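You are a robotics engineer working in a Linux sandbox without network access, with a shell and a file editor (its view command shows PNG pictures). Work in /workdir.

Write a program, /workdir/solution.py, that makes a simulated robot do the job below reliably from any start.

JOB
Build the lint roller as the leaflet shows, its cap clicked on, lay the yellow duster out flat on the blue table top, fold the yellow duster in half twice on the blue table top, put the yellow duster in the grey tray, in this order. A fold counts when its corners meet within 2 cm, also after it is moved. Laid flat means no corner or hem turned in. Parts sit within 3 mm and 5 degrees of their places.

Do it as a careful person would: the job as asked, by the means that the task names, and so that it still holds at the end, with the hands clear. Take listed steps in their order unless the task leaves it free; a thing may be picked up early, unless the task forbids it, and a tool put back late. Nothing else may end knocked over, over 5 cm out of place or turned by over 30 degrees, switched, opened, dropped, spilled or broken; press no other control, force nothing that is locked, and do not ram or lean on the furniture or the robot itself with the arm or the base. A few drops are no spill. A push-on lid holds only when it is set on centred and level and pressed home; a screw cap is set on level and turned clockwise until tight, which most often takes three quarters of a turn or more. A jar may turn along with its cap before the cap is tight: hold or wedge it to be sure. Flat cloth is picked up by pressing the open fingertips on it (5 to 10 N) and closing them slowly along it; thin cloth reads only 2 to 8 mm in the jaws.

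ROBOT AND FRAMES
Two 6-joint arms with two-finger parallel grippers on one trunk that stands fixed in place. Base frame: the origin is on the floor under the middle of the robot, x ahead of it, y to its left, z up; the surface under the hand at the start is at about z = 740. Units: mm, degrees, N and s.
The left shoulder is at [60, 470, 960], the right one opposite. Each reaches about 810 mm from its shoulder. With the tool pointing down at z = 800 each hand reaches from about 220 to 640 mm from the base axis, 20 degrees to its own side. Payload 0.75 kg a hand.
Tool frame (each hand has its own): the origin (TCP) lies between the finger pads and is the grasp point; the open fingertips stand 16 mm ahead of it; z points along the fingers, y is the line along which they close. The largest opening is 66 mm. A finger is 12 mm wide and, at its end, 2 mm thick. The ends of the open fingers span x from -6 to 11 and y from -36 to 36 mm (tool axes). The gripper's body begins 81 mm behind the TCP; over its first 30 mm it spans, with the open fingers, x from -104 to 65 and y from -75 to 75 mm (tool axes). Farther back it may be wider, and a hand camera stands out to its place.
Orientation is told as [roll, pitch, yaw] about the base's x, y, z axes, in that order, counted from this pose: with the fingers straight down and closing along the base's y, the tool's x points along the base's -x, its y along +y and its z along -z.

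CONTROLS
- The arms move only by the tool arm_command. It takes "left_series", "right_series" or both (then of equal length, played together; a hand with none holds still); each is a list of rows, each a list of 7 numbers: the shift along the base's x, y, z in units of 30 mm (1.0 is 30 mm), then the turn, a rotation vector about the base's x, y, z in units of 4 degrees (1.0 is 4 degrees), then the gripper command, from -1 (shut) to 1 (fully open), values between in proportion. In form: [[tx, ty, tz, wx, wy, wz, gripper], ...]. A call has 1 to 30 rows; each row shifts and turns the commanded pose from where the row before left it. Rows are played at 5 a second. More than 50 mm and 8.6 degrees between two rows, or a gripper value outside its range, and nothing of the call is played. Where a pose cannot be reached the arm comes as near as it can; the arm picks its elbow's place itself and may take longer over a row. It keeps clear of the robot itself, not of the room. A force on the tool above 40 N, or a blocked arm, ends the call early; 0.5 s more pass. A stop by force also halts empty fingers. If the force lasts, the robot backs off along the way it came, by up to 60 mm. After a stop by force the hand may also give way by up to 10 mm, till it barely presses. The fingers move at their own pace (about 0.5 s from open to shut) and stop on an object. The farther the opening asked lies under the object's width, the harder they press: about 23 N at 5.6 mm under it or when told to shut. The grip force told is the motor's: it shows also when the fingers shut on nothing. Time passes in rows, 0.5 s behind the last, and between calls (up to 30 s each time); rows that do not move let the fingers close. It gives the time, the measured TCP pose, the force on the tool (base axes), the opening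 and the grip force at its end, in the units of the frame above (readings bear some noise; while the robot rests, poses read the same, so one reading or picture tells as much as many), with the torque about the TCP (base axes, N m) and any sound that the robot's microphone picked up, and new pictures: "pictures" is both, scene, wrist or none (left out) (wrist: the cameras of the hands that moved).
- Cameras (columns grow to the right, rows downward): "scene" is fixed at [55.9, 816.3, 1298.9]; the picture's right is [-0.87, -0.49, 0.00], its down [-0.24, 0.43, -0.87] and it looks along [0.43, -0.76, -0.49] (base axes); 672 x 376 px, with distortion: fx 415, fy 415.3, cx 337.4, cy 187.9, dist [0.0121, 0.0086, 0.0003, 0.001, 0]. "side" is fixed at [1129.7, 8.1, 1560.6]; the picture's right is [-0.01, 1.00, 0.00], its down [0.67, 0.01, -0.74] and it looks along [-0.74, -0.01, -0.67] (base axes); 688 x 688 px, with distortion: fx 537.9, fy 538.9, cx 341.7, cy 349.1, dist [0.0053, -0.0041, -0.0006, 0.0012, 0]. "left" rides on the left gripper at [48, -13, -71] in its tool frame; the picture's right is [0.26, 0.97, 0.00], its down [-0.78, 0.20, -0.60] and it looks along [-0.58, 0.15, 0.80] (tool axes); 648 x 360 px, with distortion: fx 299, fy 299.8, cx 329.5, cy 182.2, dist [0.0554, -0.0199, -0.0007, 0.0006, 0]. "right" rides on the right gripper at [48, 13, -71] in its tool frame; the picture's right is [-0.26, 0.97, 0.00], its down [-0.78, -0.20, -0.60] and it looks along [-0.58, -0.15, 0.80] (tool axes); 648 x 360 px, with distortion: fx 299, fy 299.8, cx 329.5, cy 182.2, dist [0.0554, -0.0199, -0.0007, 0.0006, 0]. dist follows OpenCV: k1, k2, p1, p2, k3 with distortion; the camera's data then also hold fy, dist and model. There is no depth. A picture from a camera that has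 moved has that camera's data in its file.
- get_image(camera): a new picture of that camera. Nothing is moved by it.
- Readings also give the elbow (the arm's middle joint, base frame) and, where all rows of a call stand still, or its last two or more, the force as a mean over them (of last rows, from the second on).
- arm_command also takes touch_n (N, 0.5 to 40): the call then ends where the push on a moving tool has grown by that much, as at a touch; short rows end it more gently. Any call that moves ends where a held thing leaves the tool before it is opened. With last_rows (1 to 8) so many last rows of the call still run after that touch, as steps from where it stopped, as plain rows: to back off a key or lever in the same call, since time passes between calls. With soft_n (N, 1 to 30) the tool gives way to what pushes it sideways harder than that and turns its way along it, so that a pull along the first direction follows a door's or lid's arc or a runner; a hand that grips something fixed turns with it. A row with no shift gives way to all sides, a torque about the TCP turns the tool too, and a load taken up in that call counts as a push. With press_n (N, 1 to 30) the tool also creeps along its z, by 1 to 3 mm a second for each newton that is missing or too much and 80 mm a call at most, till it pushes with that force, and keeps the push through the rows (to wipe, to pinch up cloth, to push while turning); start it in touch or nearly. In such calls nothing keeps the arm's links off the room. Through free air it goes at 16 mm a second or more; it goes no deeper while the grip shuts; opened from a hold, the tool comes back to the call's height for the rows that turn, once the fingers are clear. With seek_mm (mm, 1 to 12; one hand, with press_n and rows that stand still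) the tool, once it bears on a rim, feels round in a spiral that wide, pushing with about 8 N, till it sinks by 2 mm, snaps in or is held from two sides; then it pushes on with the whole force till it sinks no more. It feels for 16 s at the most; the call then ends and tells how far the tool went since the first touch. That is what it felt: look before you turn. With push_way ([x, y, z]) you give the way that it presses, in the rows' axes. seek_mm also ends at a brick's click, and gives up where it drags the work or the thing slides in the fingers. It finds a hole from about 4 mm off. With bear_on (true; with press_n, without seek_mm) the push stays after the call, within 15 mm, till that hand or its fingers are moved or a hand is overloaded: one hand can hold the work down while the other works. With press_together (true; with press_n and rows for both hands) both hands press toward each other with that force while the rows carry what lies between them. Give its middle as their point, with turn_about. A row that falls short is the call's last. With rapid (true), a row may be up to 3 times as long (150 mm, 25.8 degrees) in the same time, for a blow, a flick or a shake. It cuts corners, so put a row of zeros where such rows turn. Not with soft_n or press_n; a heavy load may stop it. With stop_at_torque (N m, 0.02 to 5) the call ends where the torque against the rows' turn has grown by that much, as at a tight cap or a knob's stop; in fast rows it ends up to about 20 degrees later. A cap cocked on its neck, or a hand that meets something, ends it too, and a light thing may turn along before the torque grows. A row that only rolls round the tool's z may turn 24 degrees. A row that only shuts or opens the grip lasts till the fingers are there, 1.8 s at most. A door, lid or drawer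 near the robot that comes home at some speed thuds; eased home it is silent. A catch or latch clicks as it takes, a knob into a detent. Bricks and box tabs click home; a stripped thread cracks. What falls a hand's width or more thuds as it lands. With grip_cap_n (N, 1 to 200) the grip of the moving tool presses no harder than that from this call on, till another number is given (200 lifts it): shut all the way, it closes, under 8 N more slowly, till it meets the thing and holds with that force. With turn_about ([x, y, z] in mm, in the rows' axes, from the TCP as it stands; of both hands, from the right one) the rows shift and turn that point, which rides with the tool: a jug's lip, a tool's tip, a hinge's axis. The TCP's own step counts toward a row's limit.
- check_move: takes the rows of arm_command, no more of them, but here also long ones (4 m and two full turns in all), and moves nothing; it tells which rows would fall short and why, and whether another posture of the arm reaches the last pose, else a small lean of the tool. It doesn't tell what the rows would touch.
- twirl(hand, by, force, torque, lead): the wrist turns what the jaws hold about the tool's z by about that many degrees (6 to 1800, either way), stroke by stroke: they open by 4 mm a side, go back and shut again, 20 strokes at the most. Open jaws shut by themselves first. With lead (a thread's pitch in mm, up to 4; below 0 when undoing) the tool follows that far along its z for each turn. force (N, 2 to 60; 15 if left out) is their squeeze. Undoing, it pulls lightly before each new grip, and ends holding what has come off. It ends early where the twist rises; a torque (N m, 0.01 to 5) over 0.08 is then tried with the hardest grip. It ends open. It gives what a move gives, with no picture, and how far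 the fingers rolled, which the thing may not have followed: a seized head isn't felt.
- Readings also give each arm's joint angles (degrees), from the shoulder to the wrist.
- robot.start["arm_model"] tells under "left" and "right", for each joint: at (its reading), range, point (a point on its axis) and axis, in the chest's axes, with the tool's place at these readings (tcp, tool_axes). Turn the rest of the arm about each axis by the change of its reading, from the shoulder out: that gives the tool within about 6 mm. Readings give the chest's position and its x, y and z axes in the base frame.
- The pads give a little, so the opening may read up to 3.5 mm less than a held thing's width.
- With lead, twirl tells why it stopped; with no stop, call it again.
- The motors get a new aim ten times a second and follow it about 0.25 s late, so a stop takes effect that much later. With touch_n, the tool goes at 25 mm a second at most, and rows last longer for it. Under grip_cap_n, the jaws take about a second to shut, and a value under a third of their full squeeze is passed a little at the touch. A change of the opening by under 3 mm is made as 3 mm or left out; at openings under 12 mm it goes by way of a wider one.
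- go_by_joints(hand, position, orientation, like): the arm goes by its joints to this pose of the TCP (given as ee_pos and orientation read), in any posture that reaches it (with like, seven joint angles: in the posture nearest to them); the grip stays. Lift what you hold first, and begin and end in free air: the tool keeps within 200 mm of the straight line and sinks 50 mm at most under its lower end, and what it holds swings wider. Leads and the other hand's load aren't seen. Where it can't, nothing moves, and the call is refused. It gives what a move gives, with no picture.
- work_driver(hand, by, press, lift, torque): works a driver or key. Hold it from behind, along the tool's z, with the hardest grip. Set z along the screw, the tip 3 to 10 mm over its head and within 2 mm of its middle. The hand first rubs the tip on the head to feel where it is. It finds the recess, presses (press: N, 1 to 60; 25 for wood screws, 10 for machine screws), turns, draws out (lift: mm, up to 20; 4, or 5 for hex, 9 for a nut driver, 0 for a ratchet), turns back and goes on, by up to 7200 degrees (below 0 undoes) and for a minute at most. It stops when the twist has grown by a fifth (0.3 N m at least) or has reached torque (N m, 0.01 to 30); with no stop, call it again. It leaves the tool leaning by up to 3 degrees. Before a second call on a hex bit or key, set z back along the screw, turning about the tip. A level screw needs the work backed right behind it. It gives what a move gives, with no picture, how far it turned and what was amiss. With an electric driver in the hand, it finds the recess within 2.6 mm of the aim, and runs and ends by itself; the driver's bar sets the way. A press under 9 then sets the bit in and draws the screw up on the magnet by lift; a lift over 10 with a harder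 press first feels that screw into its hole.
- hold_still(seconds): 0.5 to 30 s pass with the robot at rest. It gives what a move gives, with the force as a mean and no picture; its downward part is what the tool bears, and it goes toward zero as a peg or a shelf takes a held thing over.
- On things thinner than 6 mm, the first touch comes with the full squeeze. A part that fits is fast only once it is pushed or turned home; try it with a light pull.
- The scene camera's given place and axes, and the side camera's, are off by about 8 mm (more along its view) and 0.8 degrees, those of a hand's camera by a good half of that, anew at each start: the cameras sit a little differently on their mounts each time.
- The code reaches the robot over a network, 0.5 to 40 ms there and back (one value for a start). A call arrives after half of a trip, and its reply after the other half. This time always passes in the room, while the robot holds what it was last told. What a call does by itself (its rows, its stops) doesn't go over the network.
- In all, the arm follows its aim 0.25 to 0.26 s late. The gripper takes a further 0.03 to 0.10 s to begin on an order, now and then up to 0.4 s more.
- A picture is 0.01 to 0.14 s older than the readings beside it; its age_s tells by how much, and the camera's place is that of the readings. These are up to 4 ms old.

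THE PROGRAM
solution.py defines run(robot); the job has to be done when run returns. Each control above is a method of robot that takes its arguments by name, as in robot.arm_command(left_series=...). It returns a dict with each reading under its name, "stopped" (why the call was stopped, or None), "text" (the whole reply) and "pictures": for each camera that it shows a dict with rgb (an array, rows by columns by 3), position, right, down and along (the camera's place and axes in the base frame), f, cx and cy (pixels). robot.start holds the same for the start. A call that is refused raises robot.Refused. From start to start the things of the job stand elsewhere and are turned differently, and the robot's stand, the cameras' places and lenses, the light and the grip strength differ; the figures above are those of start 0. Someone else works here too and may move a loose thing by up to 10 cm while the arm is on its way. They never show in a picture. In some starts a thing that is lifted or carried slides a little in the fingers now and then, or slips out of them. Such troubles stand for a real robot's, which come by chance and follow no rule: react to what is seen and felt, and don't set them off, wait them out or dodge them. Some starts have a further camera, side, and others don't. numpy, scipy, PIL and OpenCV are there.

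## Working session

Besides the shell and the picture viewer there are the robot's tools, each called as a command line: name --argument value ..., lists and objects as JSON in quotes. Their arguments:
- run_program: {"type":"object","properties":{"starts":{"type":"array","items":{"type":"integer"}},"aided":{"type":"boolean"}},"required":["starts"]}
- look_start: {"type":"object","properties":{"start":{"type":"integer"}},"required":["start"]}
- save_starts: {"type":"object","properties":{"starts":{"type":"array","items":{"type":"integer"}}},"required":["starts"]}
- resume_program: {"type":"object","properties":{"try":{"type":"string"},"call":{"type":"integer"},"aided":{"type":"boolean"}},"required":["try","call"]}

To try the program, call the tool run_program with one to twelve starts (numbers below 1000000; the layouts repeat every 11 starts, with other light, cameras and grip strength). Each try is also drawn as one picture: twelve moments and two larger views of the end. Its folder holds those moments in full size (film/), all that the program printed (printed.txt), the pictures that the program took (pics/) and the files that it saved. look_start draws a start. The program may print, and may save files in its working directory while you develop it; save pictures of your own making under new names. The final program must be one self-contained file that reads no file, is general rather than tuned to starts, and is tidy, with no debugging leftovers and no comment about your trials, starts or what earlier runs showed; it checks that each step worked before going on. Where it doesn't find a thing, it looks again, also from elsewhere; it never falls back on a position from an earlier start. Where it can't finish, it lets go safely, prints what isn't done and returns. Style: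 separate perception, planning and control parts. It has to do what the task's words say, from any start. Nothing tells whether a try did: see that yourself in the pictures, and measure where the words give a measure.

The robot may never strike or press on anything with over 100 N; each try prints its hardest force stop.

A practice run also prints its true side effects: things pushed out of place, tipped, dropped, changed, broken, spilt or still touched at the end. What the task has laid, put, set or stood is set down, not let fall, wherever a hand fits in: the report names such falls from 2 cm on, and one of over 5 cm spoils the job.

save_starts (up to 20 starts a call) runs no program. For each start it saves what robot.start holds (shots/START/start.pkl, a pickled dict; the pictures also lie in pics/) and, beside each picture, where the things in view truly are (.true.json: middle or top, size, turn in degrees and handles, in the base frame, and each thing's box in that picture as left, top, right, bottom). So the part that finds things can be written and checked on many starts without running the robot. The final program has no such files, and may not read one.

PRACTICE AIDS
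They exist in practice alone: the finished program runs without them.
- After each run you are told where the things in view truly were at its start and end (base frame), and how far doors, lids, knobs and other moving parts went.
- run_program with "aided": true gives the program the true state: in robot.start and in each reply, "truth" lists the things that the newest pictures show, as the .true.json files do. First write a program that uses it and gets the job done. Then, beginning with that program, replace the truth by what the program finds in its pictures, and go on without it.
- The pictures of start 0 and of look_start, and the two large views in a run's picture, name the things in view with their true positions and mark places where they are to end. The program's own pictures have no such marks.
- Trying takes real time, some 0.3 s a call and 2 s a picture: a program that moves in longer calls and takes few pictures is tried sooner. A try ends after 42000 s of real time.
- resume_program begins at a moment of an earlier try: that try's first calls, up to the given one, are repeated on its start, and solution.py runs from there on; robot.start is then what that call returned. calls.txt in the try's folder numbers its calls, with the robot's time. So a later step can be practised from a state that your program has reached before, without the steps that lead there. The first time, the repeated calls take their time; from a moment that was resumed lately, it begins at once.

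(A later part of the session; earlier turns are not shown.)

```bash
cd /workdir; cat src/e_planning.py; diff src_bak_118/e_planning.py src/e_planning.py
```

```text
# ======================================================================================
# Planning: room to move, routes and grasps
# ======================================================================================

def box_points(*spans, pitch=9.0):
    """Points on the faces of a box."""
    axes = [np.linspace(a, b, int(np.ceil((b - a) / pitch)) + 1) for a, b in spans]
    points = np.stack(np.meshgrid(*axes), -1).reshape(-1, 3)
    return points[np.any((points == points.min(0)) | (points == points.max(0)), 1)]


GRIPPER_POINTS = np.vstack([box_points(*spans) for spans in GRIPPER_BOXES])


def finger_points(opening):
    rings = [np.stack([block, (block + block[[2, 3, 0, 1, 6, 7, 4, 5]]) / 2]) for block in finger_blocks(opening)]
    return np.vstack([np.linspace(ring[:, :4], ring[:, 4:], 6).reshape(-1, 3) for ring in rings])


def housing_points(arm):
    """The gripper without its fingers, in the tool frame."""
    return np.vstack([GRIPPER_POINTS, box_points((43, 66), (-11, 11), (-95, -73)) + [0, 13 * arm.side, 0]])


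def body_points(body):
    return body.pose.to_world([at_height(radius * toward(angle), z)
                               for radius, bottom, top, _ in SHAPES[body.name].prisms
                               for z in np.linspace(bottom, top, int((top - bottom) / 10) + 2)
                               for angle in range(0, 360, 20)])


def distance_to(body, points):
    local = body.pose.to_local(points)
    from_axis, distances = norm(local[:, :2]), []
    for radius, bottom, top, _ in SHAPES[body.name].prisms:
        gaps = np.column_stack([from_axis - radius, np.maximum(bottom - local[:, 2], local[:, 2] - top)])
        distances.append(norm(np.maximum(gaps, 0)) + np.minimum(gaps.max(1), 0))
    return np.min(distances, 0)


class Scene:
    """What is known to stand on the table, and where the arms are."""

    def __init__(self):
        self.bodies = {}
        self.leaflet = self.tray = self.front = None
        self.arms = {}

    def blocks(self):
        """The corners of convex blocks round the standing parts and the leaflet."""
        blocks = [body_points(body) for body in self.bodies.values()]
        if self.leaflet is not None:
            depth, width, height = LEAFLET_SIZE
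            blocks.append(self.leaflet.to_world(np.vstack([
                np.linspace([x, -width / 2, z], [x, width / 2, z], 12) for x, z in ((0, 0), (depth, 0), (depth, height))])))
        return blocks

    def distance(self, points, skip=()):
        """How far each point is from the nearest obstacle other than the table."""
        x, _, z = points.T
        distances = [np.maximum.reduce([x - 177, z - 835, 780 - z])]
        distances += [distance_to(body, points) for name, body in self.bodies.items() if name not in skip]
        if self.leaflet is not None:
            x, y, z = self.leaflet.to_local(points).T
            cos, sin = toward(LEAFLET_LEAN)
            distances.append(np.maximum.reduce([z * sin - x * cos, x - LEAFLET_SIZE[0],
                                                np.abs(y) - LEAFLET_SIZE[1] / 2, z - LEAFLET_SIZE[2]]))
        if self.tray is not None and "tray" not in skip:
            x, y, z = self.tray.to_local(points).T
            distances.append(np.maximum(np.maximum(np.abs(x), np.abs(y)) - TRAY_SIZE / 2, z))
        return np.min(distances, 0)

    def in_tray(self, points, margin):
        """Whether all points lie within the tray's outline, and by a margin."""
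        local = self.tray.to_local([at_height(point, TRAY_RIM) for point in points])
        return np.abs(local).max() < TRAY_SIZE / 2 - margin

    def room(self, arm, pose, points, skip=()):
        """The least room around the arm at a pose; points are the hand's, in the tool frame."""
        elbow, wrist, _ = arm.links(arm.joints(pose))
        points, forearm = pose.to_world(points), np.linspace(elbow, wrist, 12)
        rooms = [self.distance(points, skip).min(), points[:, 2].min() - TABLE_Z + 20,
                 self.distance(forearm, skip).min() - 40]
        for hand, capsules in self.arms.items():
            for a, b, radius in capsules if hand != arm.hand else ():
                rooms += [distance_to_segment(points[::4], a, b).min() - radius,
                          distance_to_segment(forearm, a, b).min() - radius - 45]
        return min(rooms)


def hand_points(arm, opening, held=None):
    """Points all over the hand and the body that it holds, in the tool frame."""
    return np.vstack([housing_points(arm), finger_points(opening)] + ([body_points(held)] if held else []))


def straight(start, goal, pace=38.0, turn=6.2):
    """The poses along the straight way to a goal, one for each row."""
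    step = start.step_to(goal)
    count = int(np.ceil(max(norm(step[:3]) / pace, norm(step[3:]) / turn, 1e-3)))
    return [between(start, goal, share) for share in np.arange(1, count + 1) / count]


def by_joints(arm, start, goal, pace=40.0):
    """The poses along an even turn of all joints to a goal, one for each row."""
    first, last = arm.joints(start), arm.joints(goal)
    fine = [arm.pose(q) for q in np.linspace(first, last, 9)]
    steps = np.array([a.step_to(b) for a, b in zip(fine, fine[1:])])
    count = int(np.ceil(8 * max(norm(steps[:, :3]).max() / pace, norm(steps[:, 3:]).max() / 6.2, 1e-3)))
    return [arm.pose(q) for q in np.linspace(first, last, count + 1)[1:]]


def raised(arm, pose, z, pull):
    """A pose above the given one and by a pull nearer to the robot, at the height z or as near to it as the arm gets."""
    for height in np.arange(z, pose.p[2], -15.0):
        higher = Pose(at_height(pose.p[:2] - [np.clip(pose.p[0] - 280, 0, pull), 0], height), pose.R)
        if arm.leeway(higher) > min(6, arm.leeway(pose)):
            return higher
    return pose


def plan_route(scene, arm, start, goal, points, pace=40.0):
    """The lowest way between two poses that keeps clear of things, or else the clearest one."""
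    wanted = min(30, *(scene.room(arm, pose, points) - 3 for pose in (start, goal)))
    best = -np.inf, None
    for z, pull in [(z, 0) for z in (0, 860, 920, 980, 1030, 1080, 1130)] + [(1030, 90), (1130, 160)]:
        first, last = raised(arm, start, z, pull), raised(arm, goal, z, pull)
        middle = by_joints(arm, first, last, pace)
        path = (straight(start, first, pace) if first is not start else []) + middle
        path += straight(last, goal, pace) if last is not goal else []
        checked = [start] + path
        checked += [between(a, b, 0.5) for a, b in zip(checked, path)]
        room = min(scene.room(arm, pose, points) for pose in checked)
        room = min(room - wanted, *(scene.room(arm, pose, points) - 25 for pose in middle[2:-2]), np.inf)
        if room >= 0:
            return path
        best = max(best, (room, path), key=lambda pair: pair[0])
    return best[1]


# How a part is held: the tool's point that its axis runs through, that point's height on the
# part, the part's width there, the most that the fingers may press, and the leans to choose from.
Hold = namedtuple("Hold", "point height width squeeze leans")
HOLDS = {
    "ring": Hold((4, 0, 11), 7.5, 32.0, 200, (36, 42, 48)),
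    "drum": Hold((2, 0, 4), 36.0, 35.5, 200, (30, 36, 44, 24)),
    "roll": Hold((2, 0, 4), 36.0, 47.0, 6, (33, 38, 45)),
    "cap": Hold((4, 0, 11), 12.0, 21.0, 200, (28, 36, 44, 20)),
    "cover": Hold((2, 0, 6), 40.0, 54.4, 12, (38, 44, 50)),
}
# The heights on the stand at which a part's foot clears everything, meets its guide and is seated,
# what guides it, and the tilt at which a sleeve is hooked over that guide.
Seat = namedtuple("Seat", "clear entry home guide tilt")
SEATS = {
    "ring": Seat(213.4, 213.4, 101.2, "handle", 0),
    "drum": Seat(213.4, 213.4, 113.2, "handle", 0),
    "roll": Seat(213.4, 201.2, 101.2, "drum", 12),
    "cap": Seat(213.4, 213.4, 201.8, "handle", 0),
    "cover": Seat(220.0, 204.5, 101.2, "roll", 0),
}
BACK_OFF = 75.0
HOVER = 25.0


def holding(body, azimuth, lean):
    """The tool's pose that holds an upright part."""
    hold, axes = HOLDS[body.name], tool_axes(azimuth, lean)
    return Pose(body.pose.p + hold.height * UP - axes @ hold.point, axes)


def carrying(held, place, azimuth):
    """The tool's pose that brings a held body to a place, with the fingers toward the azimuth."""
    axes = TOOL_DOWN @ turn_between(held.pose.R[:, 2], -UP)
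    axes = turn_between(UP, place.R[:, 2]) @ rot([0, 0, azimuth + 90 - heading(axes[:, 1])]) @ axes
    return Pose(place.p - axes @ held.pose.p, axes)


def backed_off(pose, by=BACK_OFF):
    return pose.shifted(-by * pose.R[:, 2])


def on_stand(scene, height):
    return scene.bodies["stand"].pose.nudged([0, 0, height, 0, 0, 0])


def rate(scene, arm, poses, touched):
    """How well a row of poses suits the open hand, apart from the things it works on; below zero it doesn't."""
    leeway = min(arm.leeway(pose) for pose in poses)
    if leeway < 0:
        return leeway - 100
    points = hand_points(arm, OPEN)
    room = min(scene.room(arm, pose, points, touched) for pose in poses) - 4
    if room < 0:
        return room
    return 18 + min(room, 16) + 0.3 * min(leeway, 15) - 0.1 * abs(arm.joints(poses[0])[5])


def plan_placing(scene, arm, held):
    """The rating of the best azimuth at which to lower a held part onto the stand, and that azimuth."""
    seat, options = SEATS[held.name], []
    built = ("stand", *PARTS[:PARTS.index(held.name)])
    for azimuth in range(-70, 31, 10):
        first, last = (carrying(held, on_stand(scene, height), azimuth) for height in (seat.clear + HOVER, seat.home))
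        rating = rate(scene, arm, [last, backed_off(last), between(first, last, 0.5), first], built)
        options.append((rating - 0.1 * abs(azimuth + 15) * (rating > 0), azimuth))
    return max(options)


def plan_watching(scene, arm, azimuth):
    """A pose from which the other hand's camera sees across a hand that works at the stand toward the azimuth."""
    options, points = [], hand_points(arm, OPEN)
    for across, distance, lean in product(azimuth + np.arange(60, 121, 10), range(170, 330, 30), (45, 35)):
        place = scene.bodies["stand"].pose.p[:2] - distance * toward(across)
        pose = Pose(at_height(place, 980 + 0.02 * distance * (45 - lean)), tool_axes(across, lean))
        lack = min(arm.leeway(pose) - 4, 0) + min(scene.room(arm, pose, points) - 30, 0)
        options.append((10 * lack - abs(across - azimuth - 90) - 0.3 * distance, pose))
    return max(options, key=lambda option: option[0])[1]


def plan_grasp(scene, arm, body):
    """The rating of the best pose in which to take a standing part to the stand, and that pose."""
    options, leans = [], HOLDS[body.name].leans
    for lean in leans:
        placing, _ = plan_placing(scene, arm, Body(body.name, holding(body, 0, lean).inverse() @ body.pose))
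        for azimuth in np.arange(-136, 137, 8) + arm.outward(body.pose.p):
            grasp = holding(body, azimuth, lean)
            poses = [grasp, backed_off(grasp, BACK_OFF / 2), backed_off(grasp), grasp.shifted(70 * UP),
                     grasp.shifted(140 * UP)]
            rating = rate(scene, arm, poses, [body.name]) + 5 * min(placing, 0)
            options.append((rating - 0.3 * abs(lean - leans[0]) * (rating > 0), grasp))
    return max(options, key=lambda option: option[0])


# ======================================================================================
# Planning: looking at, pinching and leading the duster
# ======================================================================================

# The fingers hide most of a hand camera's picture; its clear band lies this far ahead of the tool's z.
BAND = 17
PINCH_OPENING = 44.0
LEANS = (0, 6, -6, 12, -12, 18, -18, 24, -24, 28, 32, 36, 40, 45)
SIDES = {"left": 1, "right": -1}


def plan_gaze(scene, arm, target, distance, azimuth):
    """A pose whose camera has a point of the table in its clear band, from as straight above as it can."""
    options, points = [], hand_points(arm, OPEN)
    for slant, turn in product(range(0, 61, 5), (0, -25, 25, -50, 50)):
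        axes = tool_axes(azimuth + turn, slant - BAND)
        camera = at_height(target, TABLE_Z) - distance * tool_axes(azimuth + turn, slant)[:, 2]
        options.append((slant + 0.6 * abs(turn), Pose(camera - axes @ arm.mount.p, axes)))
    for _, pose in sorted(options, key=lambda option: option[0]):
        if arm.at_ease(pose) and arm.leeway(pose) > 3 and scene.room(arm, pose, points) > 25:
            return pose
    return None


def suits(scene, arm, pose):
    """Whether the hand can come down to a pose on the table with its fingers open for a pinch."""
    skip = ["tray"] if scene.in_tray([pose.to_world(TIPS)], 50) else []
    poses = pose, pose.shifted(40 * UP)
    return (all(arm.at_ease(pose) and arm.leeway(pose) > 3 for pose in poses)
            and all(scene.room(arm, pose, hand_points(arm, PINCH_OPENING), skip) > 6 for pose in poses))


def plan_stance(scene, arm, place, azimuth, leans=LEANS):
    """The tool's pose with the first of the leans at which both fingertips can stand at a place, or None."""
    poses = (tips_at(at_height(place, TABLE_Z), tool_axes(azimuth, lean)) for lean in leans)
    return next((pose for pose in poses if suits(scene, arm, pose)), None)


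def lean_of(pose):
    return np.degrees(np.arccos(np.clip(-pose.R[2, 2], -1, 1)))


def plan_pinch(scene, arm, silhouette, tip, azimuths):
    """The tool's pose that pinches the cloth as near to a tip of it as there is room for, or None.

    Both fingertips are to stand on the cloth; where it is narrow, they may stand astride of it.
    """
    offsets = np.moveaxis(np.mgrid[-70:71:2.0, -70:71:2.0], 0, -1).reshape(-1, 2)
    costs = []
    for azimuth in azimuths:
        feet = np.array([x * toward(azimuth) + y * (PINCH_OPENING / 2 + 1) * toward(azimuth + 90)
                         for y in (0, -1, 1) for x in (-4, 4)])
        depths = silhouette.inside(tip + offsets[:, None] + feet)
        margin, astride = depths.min(1), np.where(depths[:, :2].min(1) > 5, 50, np.inf)
        costs.append(norm(offsets) + np.where(margin < 2, astride, 4 * np.maximum(6 - margin, 0)))
    turns = np.abs(np.subtract.outer(azimuths, azimuths))
    costs = np.array(costs) + 0.03 * np.abs(azimuths - np.mean(azimuths))[:, None]
    best_cost, best = np.inf, None
    for _ in range(150):
        turn, spot = np.unravel_index(costs.argmin(), costs.shape)
        if costs[turn, spot] >= best_cost:
            break
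        pose = plan_stance(scene, arm, tip + offsets[spot], azimuths[turn])
        if pose is not None and costs[turn, spot] + 0.25 * lean_of(pose) < best_cost:
            best_cost, best = costs[turn, spot] + 0.25 * lean_of(pose), pose
        costs[np.ix_(turns[turn] < 15, norm(offsets - offsets[spot]) < 5)] = np.inf
    return best


def within_reach(arm, point, axes):
    """The tool's pose with its tips at a point, tipped outward from the axes no more than the reach asks."""
    side = at_height(toward(arm.outward(point) - 90), 0)
    low, high = 0.0, 85 - lean_of(Pose(point, axes))
    if arm.at_ease(tips_at(point, axes)):
        return tips_at(point, axes)
    for _ in range(9):
        tilt = (low + high) / 2
        low, high = (low, tilt) if arm.at_ease(tips_at(point, rot(tilt * side) @ axes)) else (tilt, high)
    return tips_at(point, rot(high * side) @ axes)


def given_room(scene, arm, stop, way):
    """A stop of the shut fingers, moved along a way by as little as keeps the hand clear of the things on the table."""
    scene, points = copy(scene), hand_points(arm, 4)
    scene.arms = {}
    return max((stop.shifted(by * way) for by in range(0, 61, 10)),
               key=lambda moved: min(scene.room(arm, within_reach(arm, *moved), points), 18) - 0.05 * norm(moved.p - stop.p))


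def plan_lead(arms, starts, stops, pace):
    """Paths on which the hands' tips go in step from stop to stop; a stop is a pose of the tips."""
    fine = {hand: [starts[hand]] for hand in stops}
    lasts = {hand: Pose(starts[hand].to_world(TIPS), starts[hand].R) for hand in stops}
    for goals in zip(*stops.values()):
        goals = dict(zip(stops, goals))
        count = max(len(straight(lasts[hand], goals[hand], 4, 1)) for hand in stops)
        for hand, share in product(stops, np.arange(1, count + 1) / count):
            fine[hand].append(within_reach(arms[hand], *between(lasts[hand], goals[hand], share)))
        lasts = goals
    steps = np.array([[a.step_to(b) for a, b in zip(path, path[1:])] for path in fine.values()])
    rows = np.r_[0, np.cumsum(np.maximum(norm(steps[..., :3]) / pace, norm(steps[..., 3:]) / 5.5).max(0))]
    picked = np.interp(np.linspace(0, rows[-1], int(rows[-1]) + 2)[1:], rows, np.arange(len(rows)))
    return {hand: [between(path[int(k)], path[int(np.ceil(k))], k % 1) for k in picked] for hand, path in fine.items()}


# The free square of the table: the x of its near side and the y of its middle.
Ground = namedtuple("Ground", "near middle")
# From this x on, an upright hand that lays a hem down stays clear of the robot's base.
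EASY_NEAR = 240


def plan_ground(scene):
    """The square beside the tray that leaves the most room to the tray, the other things and the table's edge."""
    first = scene.tray.p[1] + (TRAY_SIZE + CLOTH_SIZE) / 2
    square = box_points((0, CLOTH_SIZE), (-CLOTH_SIZE / 2, CLOTH_SIZE / 2), (CLOTH_Z, CLOTH_Z))

    def crowding(ground):
        others = scene.distance(square + [*ground, 0], ["tray"]).min()
        return ((40 - ground.middle + first) ** 2 + 2 * max(35 - others, 0) ** 2 + max(EASY_NEAR - ground.near, 0) ** 2
                + 4 * max(scene.front + 25 - ground.near, 0) ** 2)

    return min((Ground(near, first + gap) for near in range(206, 281, 2) for gap in range(14, 39, 2)), key=crowding)


class Line(namedtuple("Line", "centre angle span")):
    """A level line between the hands: its middle, its heading from the right hand to the left, and its length."""

    def end(self, hand):
        return self.centre + SIDES[hand] * self.span / 2 * toward(self.angle)

    def shifted(self, by):
        return self._replace(centre=self.centre + by)

    def inward(self, hand):
        return self.angle + 90 * (1 + SIDES[hand])

    def azimuth(self, hand):
        """On a long line the hands face each other; on a short one they stand back to back."""
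        return self.inward(hand) + 180 * (self.span < CLOTH_SIZE / 2)

    def lean(self, hand):
        """The lean at which a hand keeps clear of the other."""
        return 0 if self.span > CLOTH_SIZE / 2 else {"left": -10, "right": -8}[hand]

    def stops(self, way, steps):
        """For both hands, a stop for each step: a shift along the way and a height over the table."""
        return {hand: [Pose(at_height(self.end(hand) + shift * way, TABLE_Z + height),
                            tool_axes(self.azimuth(hand), self.lean(hand))) for shift, height in steps] for hand in HANDS}


def leans_apart(span):
    """The leans that keep two hands apart that face each other over a span."""
    return [lean for lean in LEANS if toward(lean) @ [115, -112] < span / 2 - 32] or LEANS[-1:]


def line_through(ends):
    left, right = (ends[hand][:2] for hand in HANDS)
    return Line((left + right) / 2, heading(left - right), norm(left - right))


# The thickness of the cloth under a pressing fingertip.
LAYER = 0.95
# The duster is carried by a flap along an edge: its width for one layer, for two and for four.
FLAPS = {1: 28.0, 2: 35.0, 4: 34.0}
EDGE_OPENINGS = {1: 44.0, 2: 48.0, 4: 48.0}
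# How far from the corners the hands take an edge of the open duster and the end of the strip, whose fold is on the right.
MARGINS = {1: {"left": 13, "right": 18}, 2: {"left": 30, "right": 24}}
# The least x of an edge that a hand can take; a nearer one is first drawn ahead from so far within the duster.
NEAREST_EDGE = 278.0
DRAW_DEPTH = 120.0
# Before they carry the near edge over, the hands draw it back to this x. The higher they hold it, the nearer the far edge comes.
DRAW_BACK = 185.0
FAR_EDGES = {110: 480, 150: 448, 190: 410}
# The outer layer falls behind in the second fold, so the first leaves it this much ahead at the end that is carried.
STAGGER = 4.0
# A flap is swept down at this height over the table.
SWEEP_HEIGHT = 11.0


def ease_of(scene, arms, stops, apart=True):
    """How well both hands get through their stops: the least of their room and leeway, and their arms' distance."""
    worst = np.inf
    for places in zip(*stops.values()):
        poses = {hand: within_reach(arms[hand], *place) for hand, place in zip(stops, places)}
        scene.arms = {hand: arms[hand].capsules(pose) for hand, pose in poses.items() if apart}
        for (hand, pose), place in zip(poses.items(), places):
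            arm, tipped = arms[hand], norm(rotvec(pose.R @ place.R.T))
            worst = min(worst, scene.room(arm, pose, hand_points(arm, 10)[::3]) - 8, 2 * arm.leeway(pose) - 6, 60 - tipped)
    return worst


def heeled(way, angle):
    """The turn by an angle that raises the fingertip which stands ahead along a way."""
    return rot(angle * at_height(toward(heading(way) - 90), 0))


def step_tilt(layers, inward, opening):
    """The turn that lets the inner fingertip stand on some layers of cloth while the outer one is on the table."""
    return heeled(inward, np.degrees(np.arcsin(LAYER * layers / max(opening, 10 + 2 * layers))))


def edge_stance(edge, inward, layers, azimuth, lean):
    """The tool's pose with one fingertip a flap's width within an edge of the duster and the other on the table outside."""
    return tips_at(at_height(edge + (FLAPS[layers] - EDGE_OPENINGS[layers] / 2) * inward, TABLE_Z),
                   step_tilt(layers / 2, inward, EDGE_OPENINGS[layers]) @ tool_axes(azimuth, lean))


def scooping(start, inward, layers):
    """The poses on which the outer fingertip slides along the table, as the fingers shut evenly, up to the inner one."""
    first = EDGE_OPENINGS[layers]
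    axes = step_tilt(layers, inward, first).T @ start.R
    return [tips_at(start.to_world(TIPS) + at_height((first - opening) * 0.58 * inward, 0), step_tilt(layers, inward, opening) @ axes)
            for opening in np.linspace(first, 0, int(first / 2.3))[1:]]


def end_of(corners, way):
    """The two corners of a rectangle that lie farthest along a way, by the hand on whose side they lie."""
    return dict(zip(HANDS, sorted(corners[np.argsort(corners @ way)[2:]], key=lambda corner: -corner[1])))


def grip_line(ends, margins):
    """The line between the points at which the hands take an edge with given ends."""
    along = toward(line_through(ends).angle)
    return line_through({hand: ends[hand] - side * margins[hand] * along for hand, side in SIDES.items()})


def plan_edge_grip(scene, arm, edge, inward, layers, azimuth, lean=0):
    """The pose, as near as can be to a given lean, in which a hand can take a point of the duster's edge; or None."""
    scene = copy(scene)
    scene.arms = {}
    poses = (edge_stance(edge, inward, layers, azimuth, lean + more) for more in LEANS)
    return next((pose for pose in poses if suits(scene, arm, pose)), None)


def too_near_by(line):
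    return max(NEAREST_EDGE - min(line.end(hand)[0] for hand in HANDS), 0)


def landing_line(ends, flaps, margins, span):
    """Where to set down a carried edge so that its corners come to lie on the ends of the far edge."""
    way = toward(line_through(ends).angle - 90)
    line = line_through({hand: ends[hand] - flaps[hand] * way for hand in HANDS})
    # Where the right end is a fold, only the corners on the left have to meet.
    spare = np.clip(line.span - span - sum(margins.values()), 0, 12)
    inset = margins["left"] + (spare / 2 + STAGGER if span > CLOTH_SIZE / 2 else 0)
    return Line(line.end("left") - (inset + span / 2) * toward(line.angle), line.angle, span)


def plan_draw_back(scene, arms, line, way):
    """The least height at which to draw a held edge back so that it can be laid on the far edge, and the ease of that."""
    scene, options = copy(scene), []
    scene.arms = {}
    for height, far in FAR_EDGES.items():
        steps = [((x - line.centre[0]) / way[0], z) for x, z in ((DRAW_BACK, height), (far - 35, 11), (far + 10, 11))]
        options.append((height, min(ease_of(scene, arms, line.stops(way, steps), False), 0)))
    return max(options, key=lambda option: option[1])


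def can_fold_strip(scene, arms, centre, way):
    """Whether a strip that lies along a way, give or take a little, can be taken at its near end and carried over."""
    scene, across = copy(scene), toward(heading(way) + 90)
    scene.arms = {}
    for miss in product((-7, 7), repeat=2):
        ends = {hand: centre + miss - CLOTH_SIZE / 2 * way + side * CLOTH_SIZE / 4 * across for hand, side in SIDES.items()}
        line = grip_line(ends, MARGINS[2])
        line = line.shifted(too_near_by(line) * way)
        if not all(suits(scene, arms[hand], edge_stance(line.end(hand), way, 2, line.azimuth(hand), 0)) for hand in HANDS):
            return False
    return plan_draw_back(scene, arms, line, way)[1] > -8


def pinwheel(start, goal, grips):
    """The stops on which two fingertips turn the strip from one line to another, each at a corner that leads."""
    lines = [Line(*(a + share * (b - a) for a, b in zip(start, goal))) for share in np.linspace(0, 1, 10)]
    return {hand: [Pose(at_height(line.centre + side * (grips[0] * toward(line.angle) + grips[1] * toward(line.angle + 90)),
                                  TABLE_Z + 3), tool_axes(line.angle - 180, 0)) for line in lines]
            for hand, side in SIDES.items()}


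def plan_turn(scene, arms, strip):
    """Where to turn the strip so that it can be folded again, and the hands' stops on the way there; or None."""
    scene, options = copy(scene), []
    for angle, x, y in product(range(168, 193, 6), range(390, 470, 10), range(-115, -10, 10)):
        goal = Line(np.array([x, y]), angle, CLOTH_SIZE)
        cloth = goal.centre + np.array([CLOTH_SIZE / 2 * (a * toward(angle) + b * toward(angle + 90))
                                        for a in (-1, 0, 1) for b in np.linspace(-0.5, 0.5, 7)])
        gap = min(scene.distance(np.insert(cloth, 2, CLOTH_Z, 1)).min(), cloth[:, 0].min() - scene.front + 30)
        options.append((max(20 - gap, 0) ** 2 + norm(goal.centre - [415, -55]) + 2 * abs(angle - 180), goal))
    best = -np.inf, None
    for _, goal in sorted(options, key=lambda option: option[0])[:20]:
        if can_fold_strip(scene, arms, goal.centre, toward(goal.angle + 180)):
            for grips in ((115, 65), (100, 60)):
                stops = pinwheel(strip, goal, grips)
                best = max(best, (ease_of(scene, arms, stops), (goal.centre, stops)), key=lambda pair: pair[0])
                LAST[0]=max(best[0],-999) #D
                if best[0] > 0:
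                    return best[1]
    return best[1]


# The folded duster is taken this far from its corners, and turns about a point this far behind the fingers as they tow it.
PACKET_MARGIN, TOW_LENGTH = 30.0, 148.0
# In the tray, its foremost layer is slid this far against the walls.
SQUARING = 12.0


def towing(first, first_heading, last, last_heading):
    """The stops on which a hand swings the folded duster round, draws it over the tray's wall and swings it into place."""
    start, goal = first - TOW_LENGTH * toward(first_heading), last - TOW_LENGTH * toward(last_heading)
    course = heading(goal - start)
    steps = np.vstack([np.linspace([*start, first_heading, 15], [*start, course, 48], 7), [*(start + goal) / 2, course, 48],
                       np.linspace([*goal, course, 42], [*goal, last_heading, 20], 4)])
    return [Pose(at_height([x, y] + TOW_LENGTH * toward(angle), TABLE_Z + height), tool_axes(angle + 135, 0))
            for x, y, angle, height in steps]
398,399c398,399
< FLAPS = {1: 28.0, 2: 35.0, 4: 44.0}
< EDGE_OPENINGS = {1: 44.0, 2: 48.0, 4: 58.0}
---
> FLAPS = {1: 28.0, 2: 35.0, 4: 34.0}
> EDGE_OPENINGS = {1: 44.0, 2: 48.0, 4: 48.0}
425a426,430
> def heeled(way, angle):
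>     """The turn by an angle that raises the fingertip which stands ahead along a way."""
>     return rot(angle * at_height(toward(heading(way) - 90), 0))
> 
> 
428c433
<     return rot(np.degrees(np.arcsin(LAYER * layers / max(opening, 10 + 2 * layers))) * at_height(toward(heading(inward) - 90), 0))
---
>     return heeled(inward, np.degrees(np.arcsin(LAYER * layers / max(opening, 10 + 2 * layers))))
527a533,548
> 
> 
> # The folded duster is taken this far from its corners, and turns about a point this far behind the fingers as they tow it.
> PACKET_MARGIN, TOW_LENGTH = 30.0, 148.0
> # In the tray, its foremost layer is slid this far against the walls.
> SQUARING = 12.0
> 
> 
> def towing(first, first_heading, last, last_heading):
>     """The stops on which a hand swings the folded duster round, draws it over the tray's wall and swings it into place."""
>     start, goal = first - TOW_LENGTH * toward(first_heading), last - TOW_LENGTH * toward(last_heading)
>     course = heading(goal - start)
>     steps = np.vstack([np.linspace([*start, first_heading, 15], [*start, course, 48], 7), [*(start + goal) / 2, course, 48],
>                        np.linspace([*goal, course, 42], [*goal, last_heading, 20], 4)])
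>     return [Pose(at_height([x, y] + TOW_LENGTH * toward(angle), TABLE_Z + height), tool_axes(angle + 135, 0))
>             for x, y, angle, height in steps]
```

```bash
cd /workdir; diff src_bak_118/j_folding.py src/j_folding.py; cat src/f_control.py
```

```text
128c128
<     for tries_left in range(3, -1, -1):
---
>     for tolerance in (5, 6.5, 8):
137c137
<         if np.abs(misses).max() < 5 or not tries_left:
---
>         if np.abs(misses).max() < tolerance:
139a140
>     raise Setback("the duster's edges don't meet")
142,146c143,145
< def iron(rig, edge, inset):
<     """Stroke an edge flat near its ends: one fingertip of each hand holds the cloth while the other slides off it."""
<     way, across = toward(edge.angle - 90), at_height(toward(edge.angle), 0)
<     stops = edge._replace(span=edge.span - 2 * inset).stops(way, [(-42, 3)])
<     poses = {hand: tips_at(stops[hand][0].p, rot(-3 * across) @ stops[hand][0].R) for hand in HANDS}
---
> def iron(rig, stops, way):
>     """Stroke the cloth flat along a way: one fingertip of each hand holds it while the other slides off its edge."""
>     poses = {hand: tips_at(place.p, heeled(way, 3) @ place.R) for hand, place in stops.items()}
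149,150c148
<     [rig.look(h,**PRESS) for h in HANDS]; duster(rig,tag=f'pinned {[rig.tips(h) for h in HANDS]} {[rig.arms[h].at_ease(poses[h]) for h in HANDS]}') #D
<     rig.move_all({hand: rig.pose(hand).shifted(at_height(25 * way, 0)) for hand in HANDS}, 2,
---
>     rig.move_all({hand: rig.pose(hand).shifted(at_height(25 * way, 0)) for hand in stops}, 2,
152,154c150,153
<     [rig.look(h,**PRESS) for h in HANDS]; duster(rig,tag=f'ironed {[rig.tips(h) for h in HANDS]}') #D
<     unload(rig, HANDS, PRESS)
<     bring_to_height(rig, HANDS, 60)
---
>     note(f'  ironed {[rig.tips(h) for h in stops]}') #D
>     unload(rig, stops, PRESS)
>     bring_to_height(rig, stops, 60)
>     gaps(rig,'=IRON') #D
172,176c171,175
<     sweep_off(rig, way, 46, 20)
<     gaps(rig,'=SWEPT'); iron(rig,edge,12); gaps(rig,'=IRON12') #D
<     for inset in (30, 12):
<         iron(rig, edge, inset)
<         gaps(rig,f'=IRON{inset}') #D
---
>     sweep_off(rig, HANDS, way, 46, 20)
>     gaps(rig,'=SWEPT') #D
>     for inset in (12, 24):
>         stops = edge._replace(span=edge.span - 2 * inset).stops(way, [(-42, 3)])
>         iron(rig, {hand: stops[hand][0] for hand in HANDS}, way)
201c200
< def sweep_off(rig, way, opening, length):
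---
> def sweep_off(rig, hands, way, opening, length, floor=TABLE_Z):
203,204c202,203
<     starts = {hand: Pose(at_height(rig.tips(hand), TABLE_Z + SWEEP_HEIGHT), rig.pose(hand).R) for hand in HANDS}
<     rig.move_all({hand: rig.pose(hand).shifted(at_height(opening / 2 * way, 0)) for hand in HANDS}, 3,
---
>     starts = {hand: Pose(at_height(rig.tips(hand), floor + SWEEP_HEIGHT), rig.pose(hand).R) for hand in hands}
>     rig.move_all({hand: rig.pose(hand).shifted(at_height(opening / 2 * way, 0)) for hand in hands}, 3,
206d204
<     [rig.look(h) for h in HANDS]; duster(rig,tag=f'opened {[rig.tips(h) for h in HANDS]}') #D
208,210c206,207
<         rig.lead({hand: [starts[hand].shifted(at_height(ahead * way, 0))] for hand in HANDS}, 4, rest=0)
<     duster(rig,tag=f'swept {[rig.tips(h) for h in HANDS]}') #D
<     rig.move_all({hand: rig.pose(hand).shifted(50 * UP) for hand in HANDS}, 10, rest=0)
---
>         rig.lead({hand: [starts[hand].shifted(at_height(ahead * way, 0))] for hand in hands}, 4, rest=0)
>     rig.move_all({hand: rig.pose(hand).shifted(50 * UP) for hand in hands}, 10, rest=0)
213,214c210,211
< def turn_packet(rig, centre, goal, way):
<     """Slide the folded duster to a place, and turn it so that its last fold, which faces the robot, faces a given way."""
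---
> def look_at_packet(rig, centre, way):
>     """The middle of the twice folded duster, and its corner that lies farthest along a way."""
216,218c213,224
<     turn = wrap(heading(way) - heading(side_along(corners, toward(180))))
<     stops = [stop(*corners.mean(0) + share * (goal - corners.mean(0)), TABLE_Z + 5, 20 + (share - 0.5) * turn)
<              for share in np.linspace(0, 1, 5)]
---
>     return corners.mean(0), corners[(corners @ way).argmax()]
> 
> 
> def turn_packet(rig, centre, goal, way):
>     """Slide the folded duster to a place, and turn its four corners from the far left until they point a given way."""
>     centre, stack = look_at_packet(rig, centre, toward(45))
>     turn = heading(way) - heading(stack - centre)
>     slide(rig, [stop(*centre + share * (goal - centre), TABLE_Z + 5, 20 + (share - 0.5) * turn) for share in np.linspace(0, 1, 5)])
> 
> 
> def slide(rig, stops):
>     """Press on the folded duster with both fingertips of the right hand, and lead them through some stops."""
223c229
<     rig.look('right',**PRESS) #D
---
>     rig.look('right',**PRESS); note('  corner slid',rig.tips('right'),stops[-1].p); gaps(rig,'slid') #D
226c232,276
<     gaps(rig,'packet turned') #D
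---
> 
> 
> def take_packet(rig, centre, way):
>     """Take all layers of the folded duster next to their corners, so that these can't shift. Returns the corners' heading."""
>     centre, stack = look_at_packet(rig, centre, way)
>     first_heading = heading(stack - centre)
>     inward, along = toward(first_heading - 135), toward(first_heading + 135)
> 
>     def plan():
>         return stance_at(rig, "right", stack + PACKET_MARGIN * along, inward, 4, heading(along))
> 
>     rig.travel("right", plan().shifted(at_height(-30 * along, 60)), opening=EDGE_OPENINGS[4])
>     stack = see_corner(rig, "right", stack, (inward, along))
>     touch_down(rig, {"right": plan()}, 16)
>     level(rig, "right")
>     rig.look('right',**FIRM_PRESS); layers(rig,'pressed',inward,along,EDGE_OPENINGS[4]/2) #D
>     gather(rig, {"right": scooping(rig.pose("right"), inward, 4)}, FIRM_PRESS)
>     rig.look('right'); layers(rig,'scooped',inward,along) #D
>     check_hold(rig, ["right"])
>     return first_heading
> 
> 
> def set_packet_down(rig, way, floor):
>     """Pin the layers with the inner fingertip while the outer one lets their flaps go, and stroke these flat along a way."""
>     across = toward(heading(way) + 90)
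>     touch_down(rig, {"right": tips_at(at_height(rig.tips("right"), floor + 3), heeled(way, 8) @ rig.pose("right").R)}, 5)
>     place = rig.tips("right")[:2]
>     layers(rig,'down',-way,across) #D
>     rig.shift("right", at_height(16 * way, 0), pace=2, opening=44, gradually=True, **PRESS)
>     rig.look('right',**PRESS); layers(rig,'opened',-way,across,22) #D
>     unload(rig, ["right"], PRESS)
>     bring_to_height(rig, ["right"], 55)
>     rig.look('right'); gaps(rig,'=SWEPT') #D
>     for aside in (0, -16):
>         iron(rig, {"right": stop(*place - 12 * way + aside * across, floor + 5, heading(across))}, way)
> 
> 
> def square_up(rig, way):
>     """Slide the folded duster along a way into the tray's corner, whose walls push its layers even."""
>     tray = rig.scene.tray
>     _, stack = look_at_packet(rig, tray.p[:2], way)
>     goal = tray.p[:2] + (TRAY_SIZE / 2 + SQUARING) * 2 ** 0.5 * way
>     note('  corner',stack,goal) #D
>     first, last = (stop(*place - 100 * way, TRAY_FLOOR + 5, heading(way)) for place in (stack, goal))
>     slide(rig, [first, last])
230c280
<     """Take the folded duster by its last fold, which holds all its layers, and draw it in over the tray's wall."""
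---
>     """Draw the folded duster in over the tray's wall; the less it is lifted, the flatter it stays."""
233,234c283,284
<     way = -tray.R[:2, 1]
<     ready = tray.p[:2] - 275 * way
---
>     ahead, left = tray.R[:2, :2].T
>     way, ready = unit(ahead - left), tray.to_world([-30, 275, 0])[:2]
236,255c286,289
<     for _ in range(4):
<         corners = look_at_rectangle(rig, ready, (CLOTH_SIZE / 2,) * 2, CLOTH_Z + 6)
<         inward = unit(side_along(corners, -way))
<         pose = stance_at(rig, "right", corners[np.argsort(corners @ inward)[:2]].mean(0), inward, 4, heading(inward) - 90)
<         rig.travel("right", pose.shifted(50 * UP), opening=EDGE_OPENINGS[4])
<         touch_down(rig, {"right": pose}, 16)
<         level(rig, "right")
<         rig.look('right',**FIRM_PRESS) #D
<         gather(rig, {"right": scooping(rig.pose("right"), inward, 4)}, FIRM_PRESS)
<         rig.look('right'); gaps(rig,f'scooped {rig.width("right")}') #D
<         # A thin grip holds only the outer layer, and would draw it off the others.
<         if 5.5 < rig.width("right") < 20:
<             break
<         release(rig, ["right"])
<     else:
<         raise Setback("the folded duster can't be picked up")
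<     # The less the duster is bent on its way, the less its layers shift.
<     first, last = rig.tips("right")[:2], tray.p[:2] + (CLOTH_SIZE / 4 - FLAPS[4] + 12) * way
<     rig.lead({"right": [stop(*place, TABLE_Z + height, heading(way) + 90) for place, height in (
<         (first + 12 * way, 25), (first + 40 * way, 49), (last - 110 * way, 46), (last - 60 * way, 37), (last, 20))]}, 10)
---
>     first_heading = take_packet(rig, ready, way)
>     stack = tray.to_world([CLOTH_SIZE / 4 - 14, 4 - CLOTH_SIZE / 4, 0])[:2]
>     place = stack - 36 * ahead + PACKET_MARGIN * left
>     rig.lead({"right": towing(rig.tips("right")[:2], first_heading, place, heading(way))}, 10)
257,258c291,292
<     gaps(rig,'in') #D
<     release(rig, ["right"])
---
>     rig.look('right'); layers(rig,'towed',-ahead,left) #D
>     set_packet_down(rig, ahead, TRAY_FLOOR)
260c294
<     note('INTRAY',corners-tray.p[:2]); closeup(rig,'=END') #D
---
>     note('INTRAY',(corners-tray.p[:2]).round().tolist()); closeup(rig,'=END') #D


# ======================================================================================
# Control
# ======================================================================================

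class Rig:
    """Moves the hands to true poses and takes their pictures.

    Every move starts from where the tool is read to be, so the joints' lag never adds up.
    """

    # How far the command of each joint must turn back before friction lets the joint follow.
    DEAD_BAND = np.array([0.6, 0.9, 0.9, 0.1, 0.1, 0.1])

    def __init__(self, robot):
        self.robot, self.reply = robot, robot.start
        self.arms = {hand: Arm(hand) for hand in HANDS}
        self.openings = {hand: OPEN if self.width(hand) > 60 else SHUT for hand in HANDS}
        self.ways = {hand: np.zeros(6) for hand in HANDS}
        self.held = dict.fromkeys(HANDS)
        self.heard = []
        self.scene = Scene()

    def pose(self, hand):
        return self.arms[hand].corrected(*self.arms[hand].reading(self.reply))

    def tips(self, hand):
        return self.pose(hand).to_world(TIPS)

    def width(self, hand):
        return self.reply[hand + "_grip_width"]

    def force(self, hand):
        return np.array(self.reply.get(hand + "_mean force", self.reply[hand + "_force"]))

    def torque(self, hand):
        return np.array(self.reply[hand + "_ft_torque"])

    def _rows(self, hand, path, count, opening, gradually):
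        arm = self.arms[hand]
        angles = [arm.joints(pose) - arm.offsets for pose in [self.pose(hand)] + list(path)]
        told, first_ways, turning = [arm.pose(angles[0])], self.ways[hand], angles[0]
        for q in angles[1:]:
            moved = np.abs(q - turning) > 0.04
            self.ways[hand] = np.where(moved, np.sign(q - turning), self.ways[hand])
            turning = np.where(moved, q, turning)
            told.append(arm.pose(q + (self.ways[hand] - first_ways) * self.DEAD_BAND / 2))
        told += told[-1:] * (count - len(path))
        last = self.openings[hand] = self.openings[hand] if opening is None else opening
        first = np.clip(self.width(hand), SHUT, OPEN) if gradually else last
        return np.array([np.r_[(b.p - a.p) / 30, rotvec(b.R @ a.R.T) / 4, width / 33 - 1]
                         for a, b, width in zip(told, told[1:], np.linspace(first, last, count))])

    def play(self, paths, rest=1, opening=None, gradually=False, **options):
        """Lead the hands along their paths, one pose a row. Returns why it was stopped, if it was.

        The fingers go to the opening at once, or gradually over all the rows.
        """
        count = max(map(len, paths.values())) + rest
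        rows = {hand: self._rows(hand, path, count, opening, gradually) for hand, path in paths.items()}
        # Rows that are longer than the robot takes are split.
        parts = 1 + int(max(max(norm(r[:, :3]).max() / 1.62, norm(r[:, 3:6]).max() / 2.1) for r in rows.values()))
        rows = {hand: np.repeat(r / np.r_[[parts] * 6, 1], parts, 0).tolist() for hand, r in rows.items()}
        for first in range(0, count * parts, 30):
            series = {hand + "_series": r[first:first + 30] for hand, r in rows.items()}
            self.reply = self.robot.arm_command(**series, **options)
            self.heard.append(str(self.reply.get("heard", "")))
            if self.reply["stopped"]:
                break
        self.scene.arms = {hand: arm.capsules(self.pose(hand)) for hand, arm in self.arms.items()}
        return self.reply["stopped"]

    def move_all(self, goals, pace=40.0, **options):
        return self.play({hand: straight(self.pose(hand), goal, pace) for hand, goal in goals.items()}, **options)

    def move(self, hand, goal, pace=40.0, **options):
        return self.move_all({hand: goal}, pace, **options)

    def shift(self, hand, by, **options):
        return self.move(hand, self.pose(hand).shifted(by), **options)

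    def grip(self, hands, opening, rest=2, **options):
        return self.play(dict.fromkeys(hands, []), rest, opening, **options)

    def travel(self, hand, goal, **options):
        """Go to a pose that may be far off, clear of the things on the table. Returns why it was stopped, if it was."""
        arm, held = self.arms[hand], self.held[hand]
        points = hand_points(arm, self.width(hand), held)
        for _ in range(3):
            path = plan_route(self.scene, arm, self.pose(hand), goal, points, 28.0 if held else 38.0)
            stopped = self.play({hand: path}, **options)
            if stopped or norm(self.pose(hand).p - goal.p) < 35:
                break
            note('travel short',hand,self.pose(hand).p,goal.p) #D
        return stopped

    def lead(self, stops, pace=25.0, **options):
        """Lead the tips of one or both hands in step through their stops."""
        paths = plan_lead(self.arms, {hand: self.pose(hand) for hand in stops}, stops, pace)
        r=self.play(paths, **options) #D
        for h in stops: #D
            if norm(self.tips(h)-stops[h][-1].p)>22: note('SHORT',h,self.tips(h),stops[h][-1].p) #D
        return r #D
        return self.play(paths, **options)

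    def settle(self, hand, goal, within=1.0, tries=8):
        """Take up the joints' friction until the tool is at the goal."""
        for _ in range(tries):
            step = self.pose(hand).step_to(goal)
            if norm(step[:3]) < within and norm(step[3:]) < within:
                return
            self.move(hand, goal, rest=0)

    def look(self, hand, **options):
        """A picture of the hand's camera, once the arm is at rest."""
        self.play({hand: []}, pictures="wrist", **options)
        return View(self.arms[hand], self.reply["pictures"][hand], self.reply)
```

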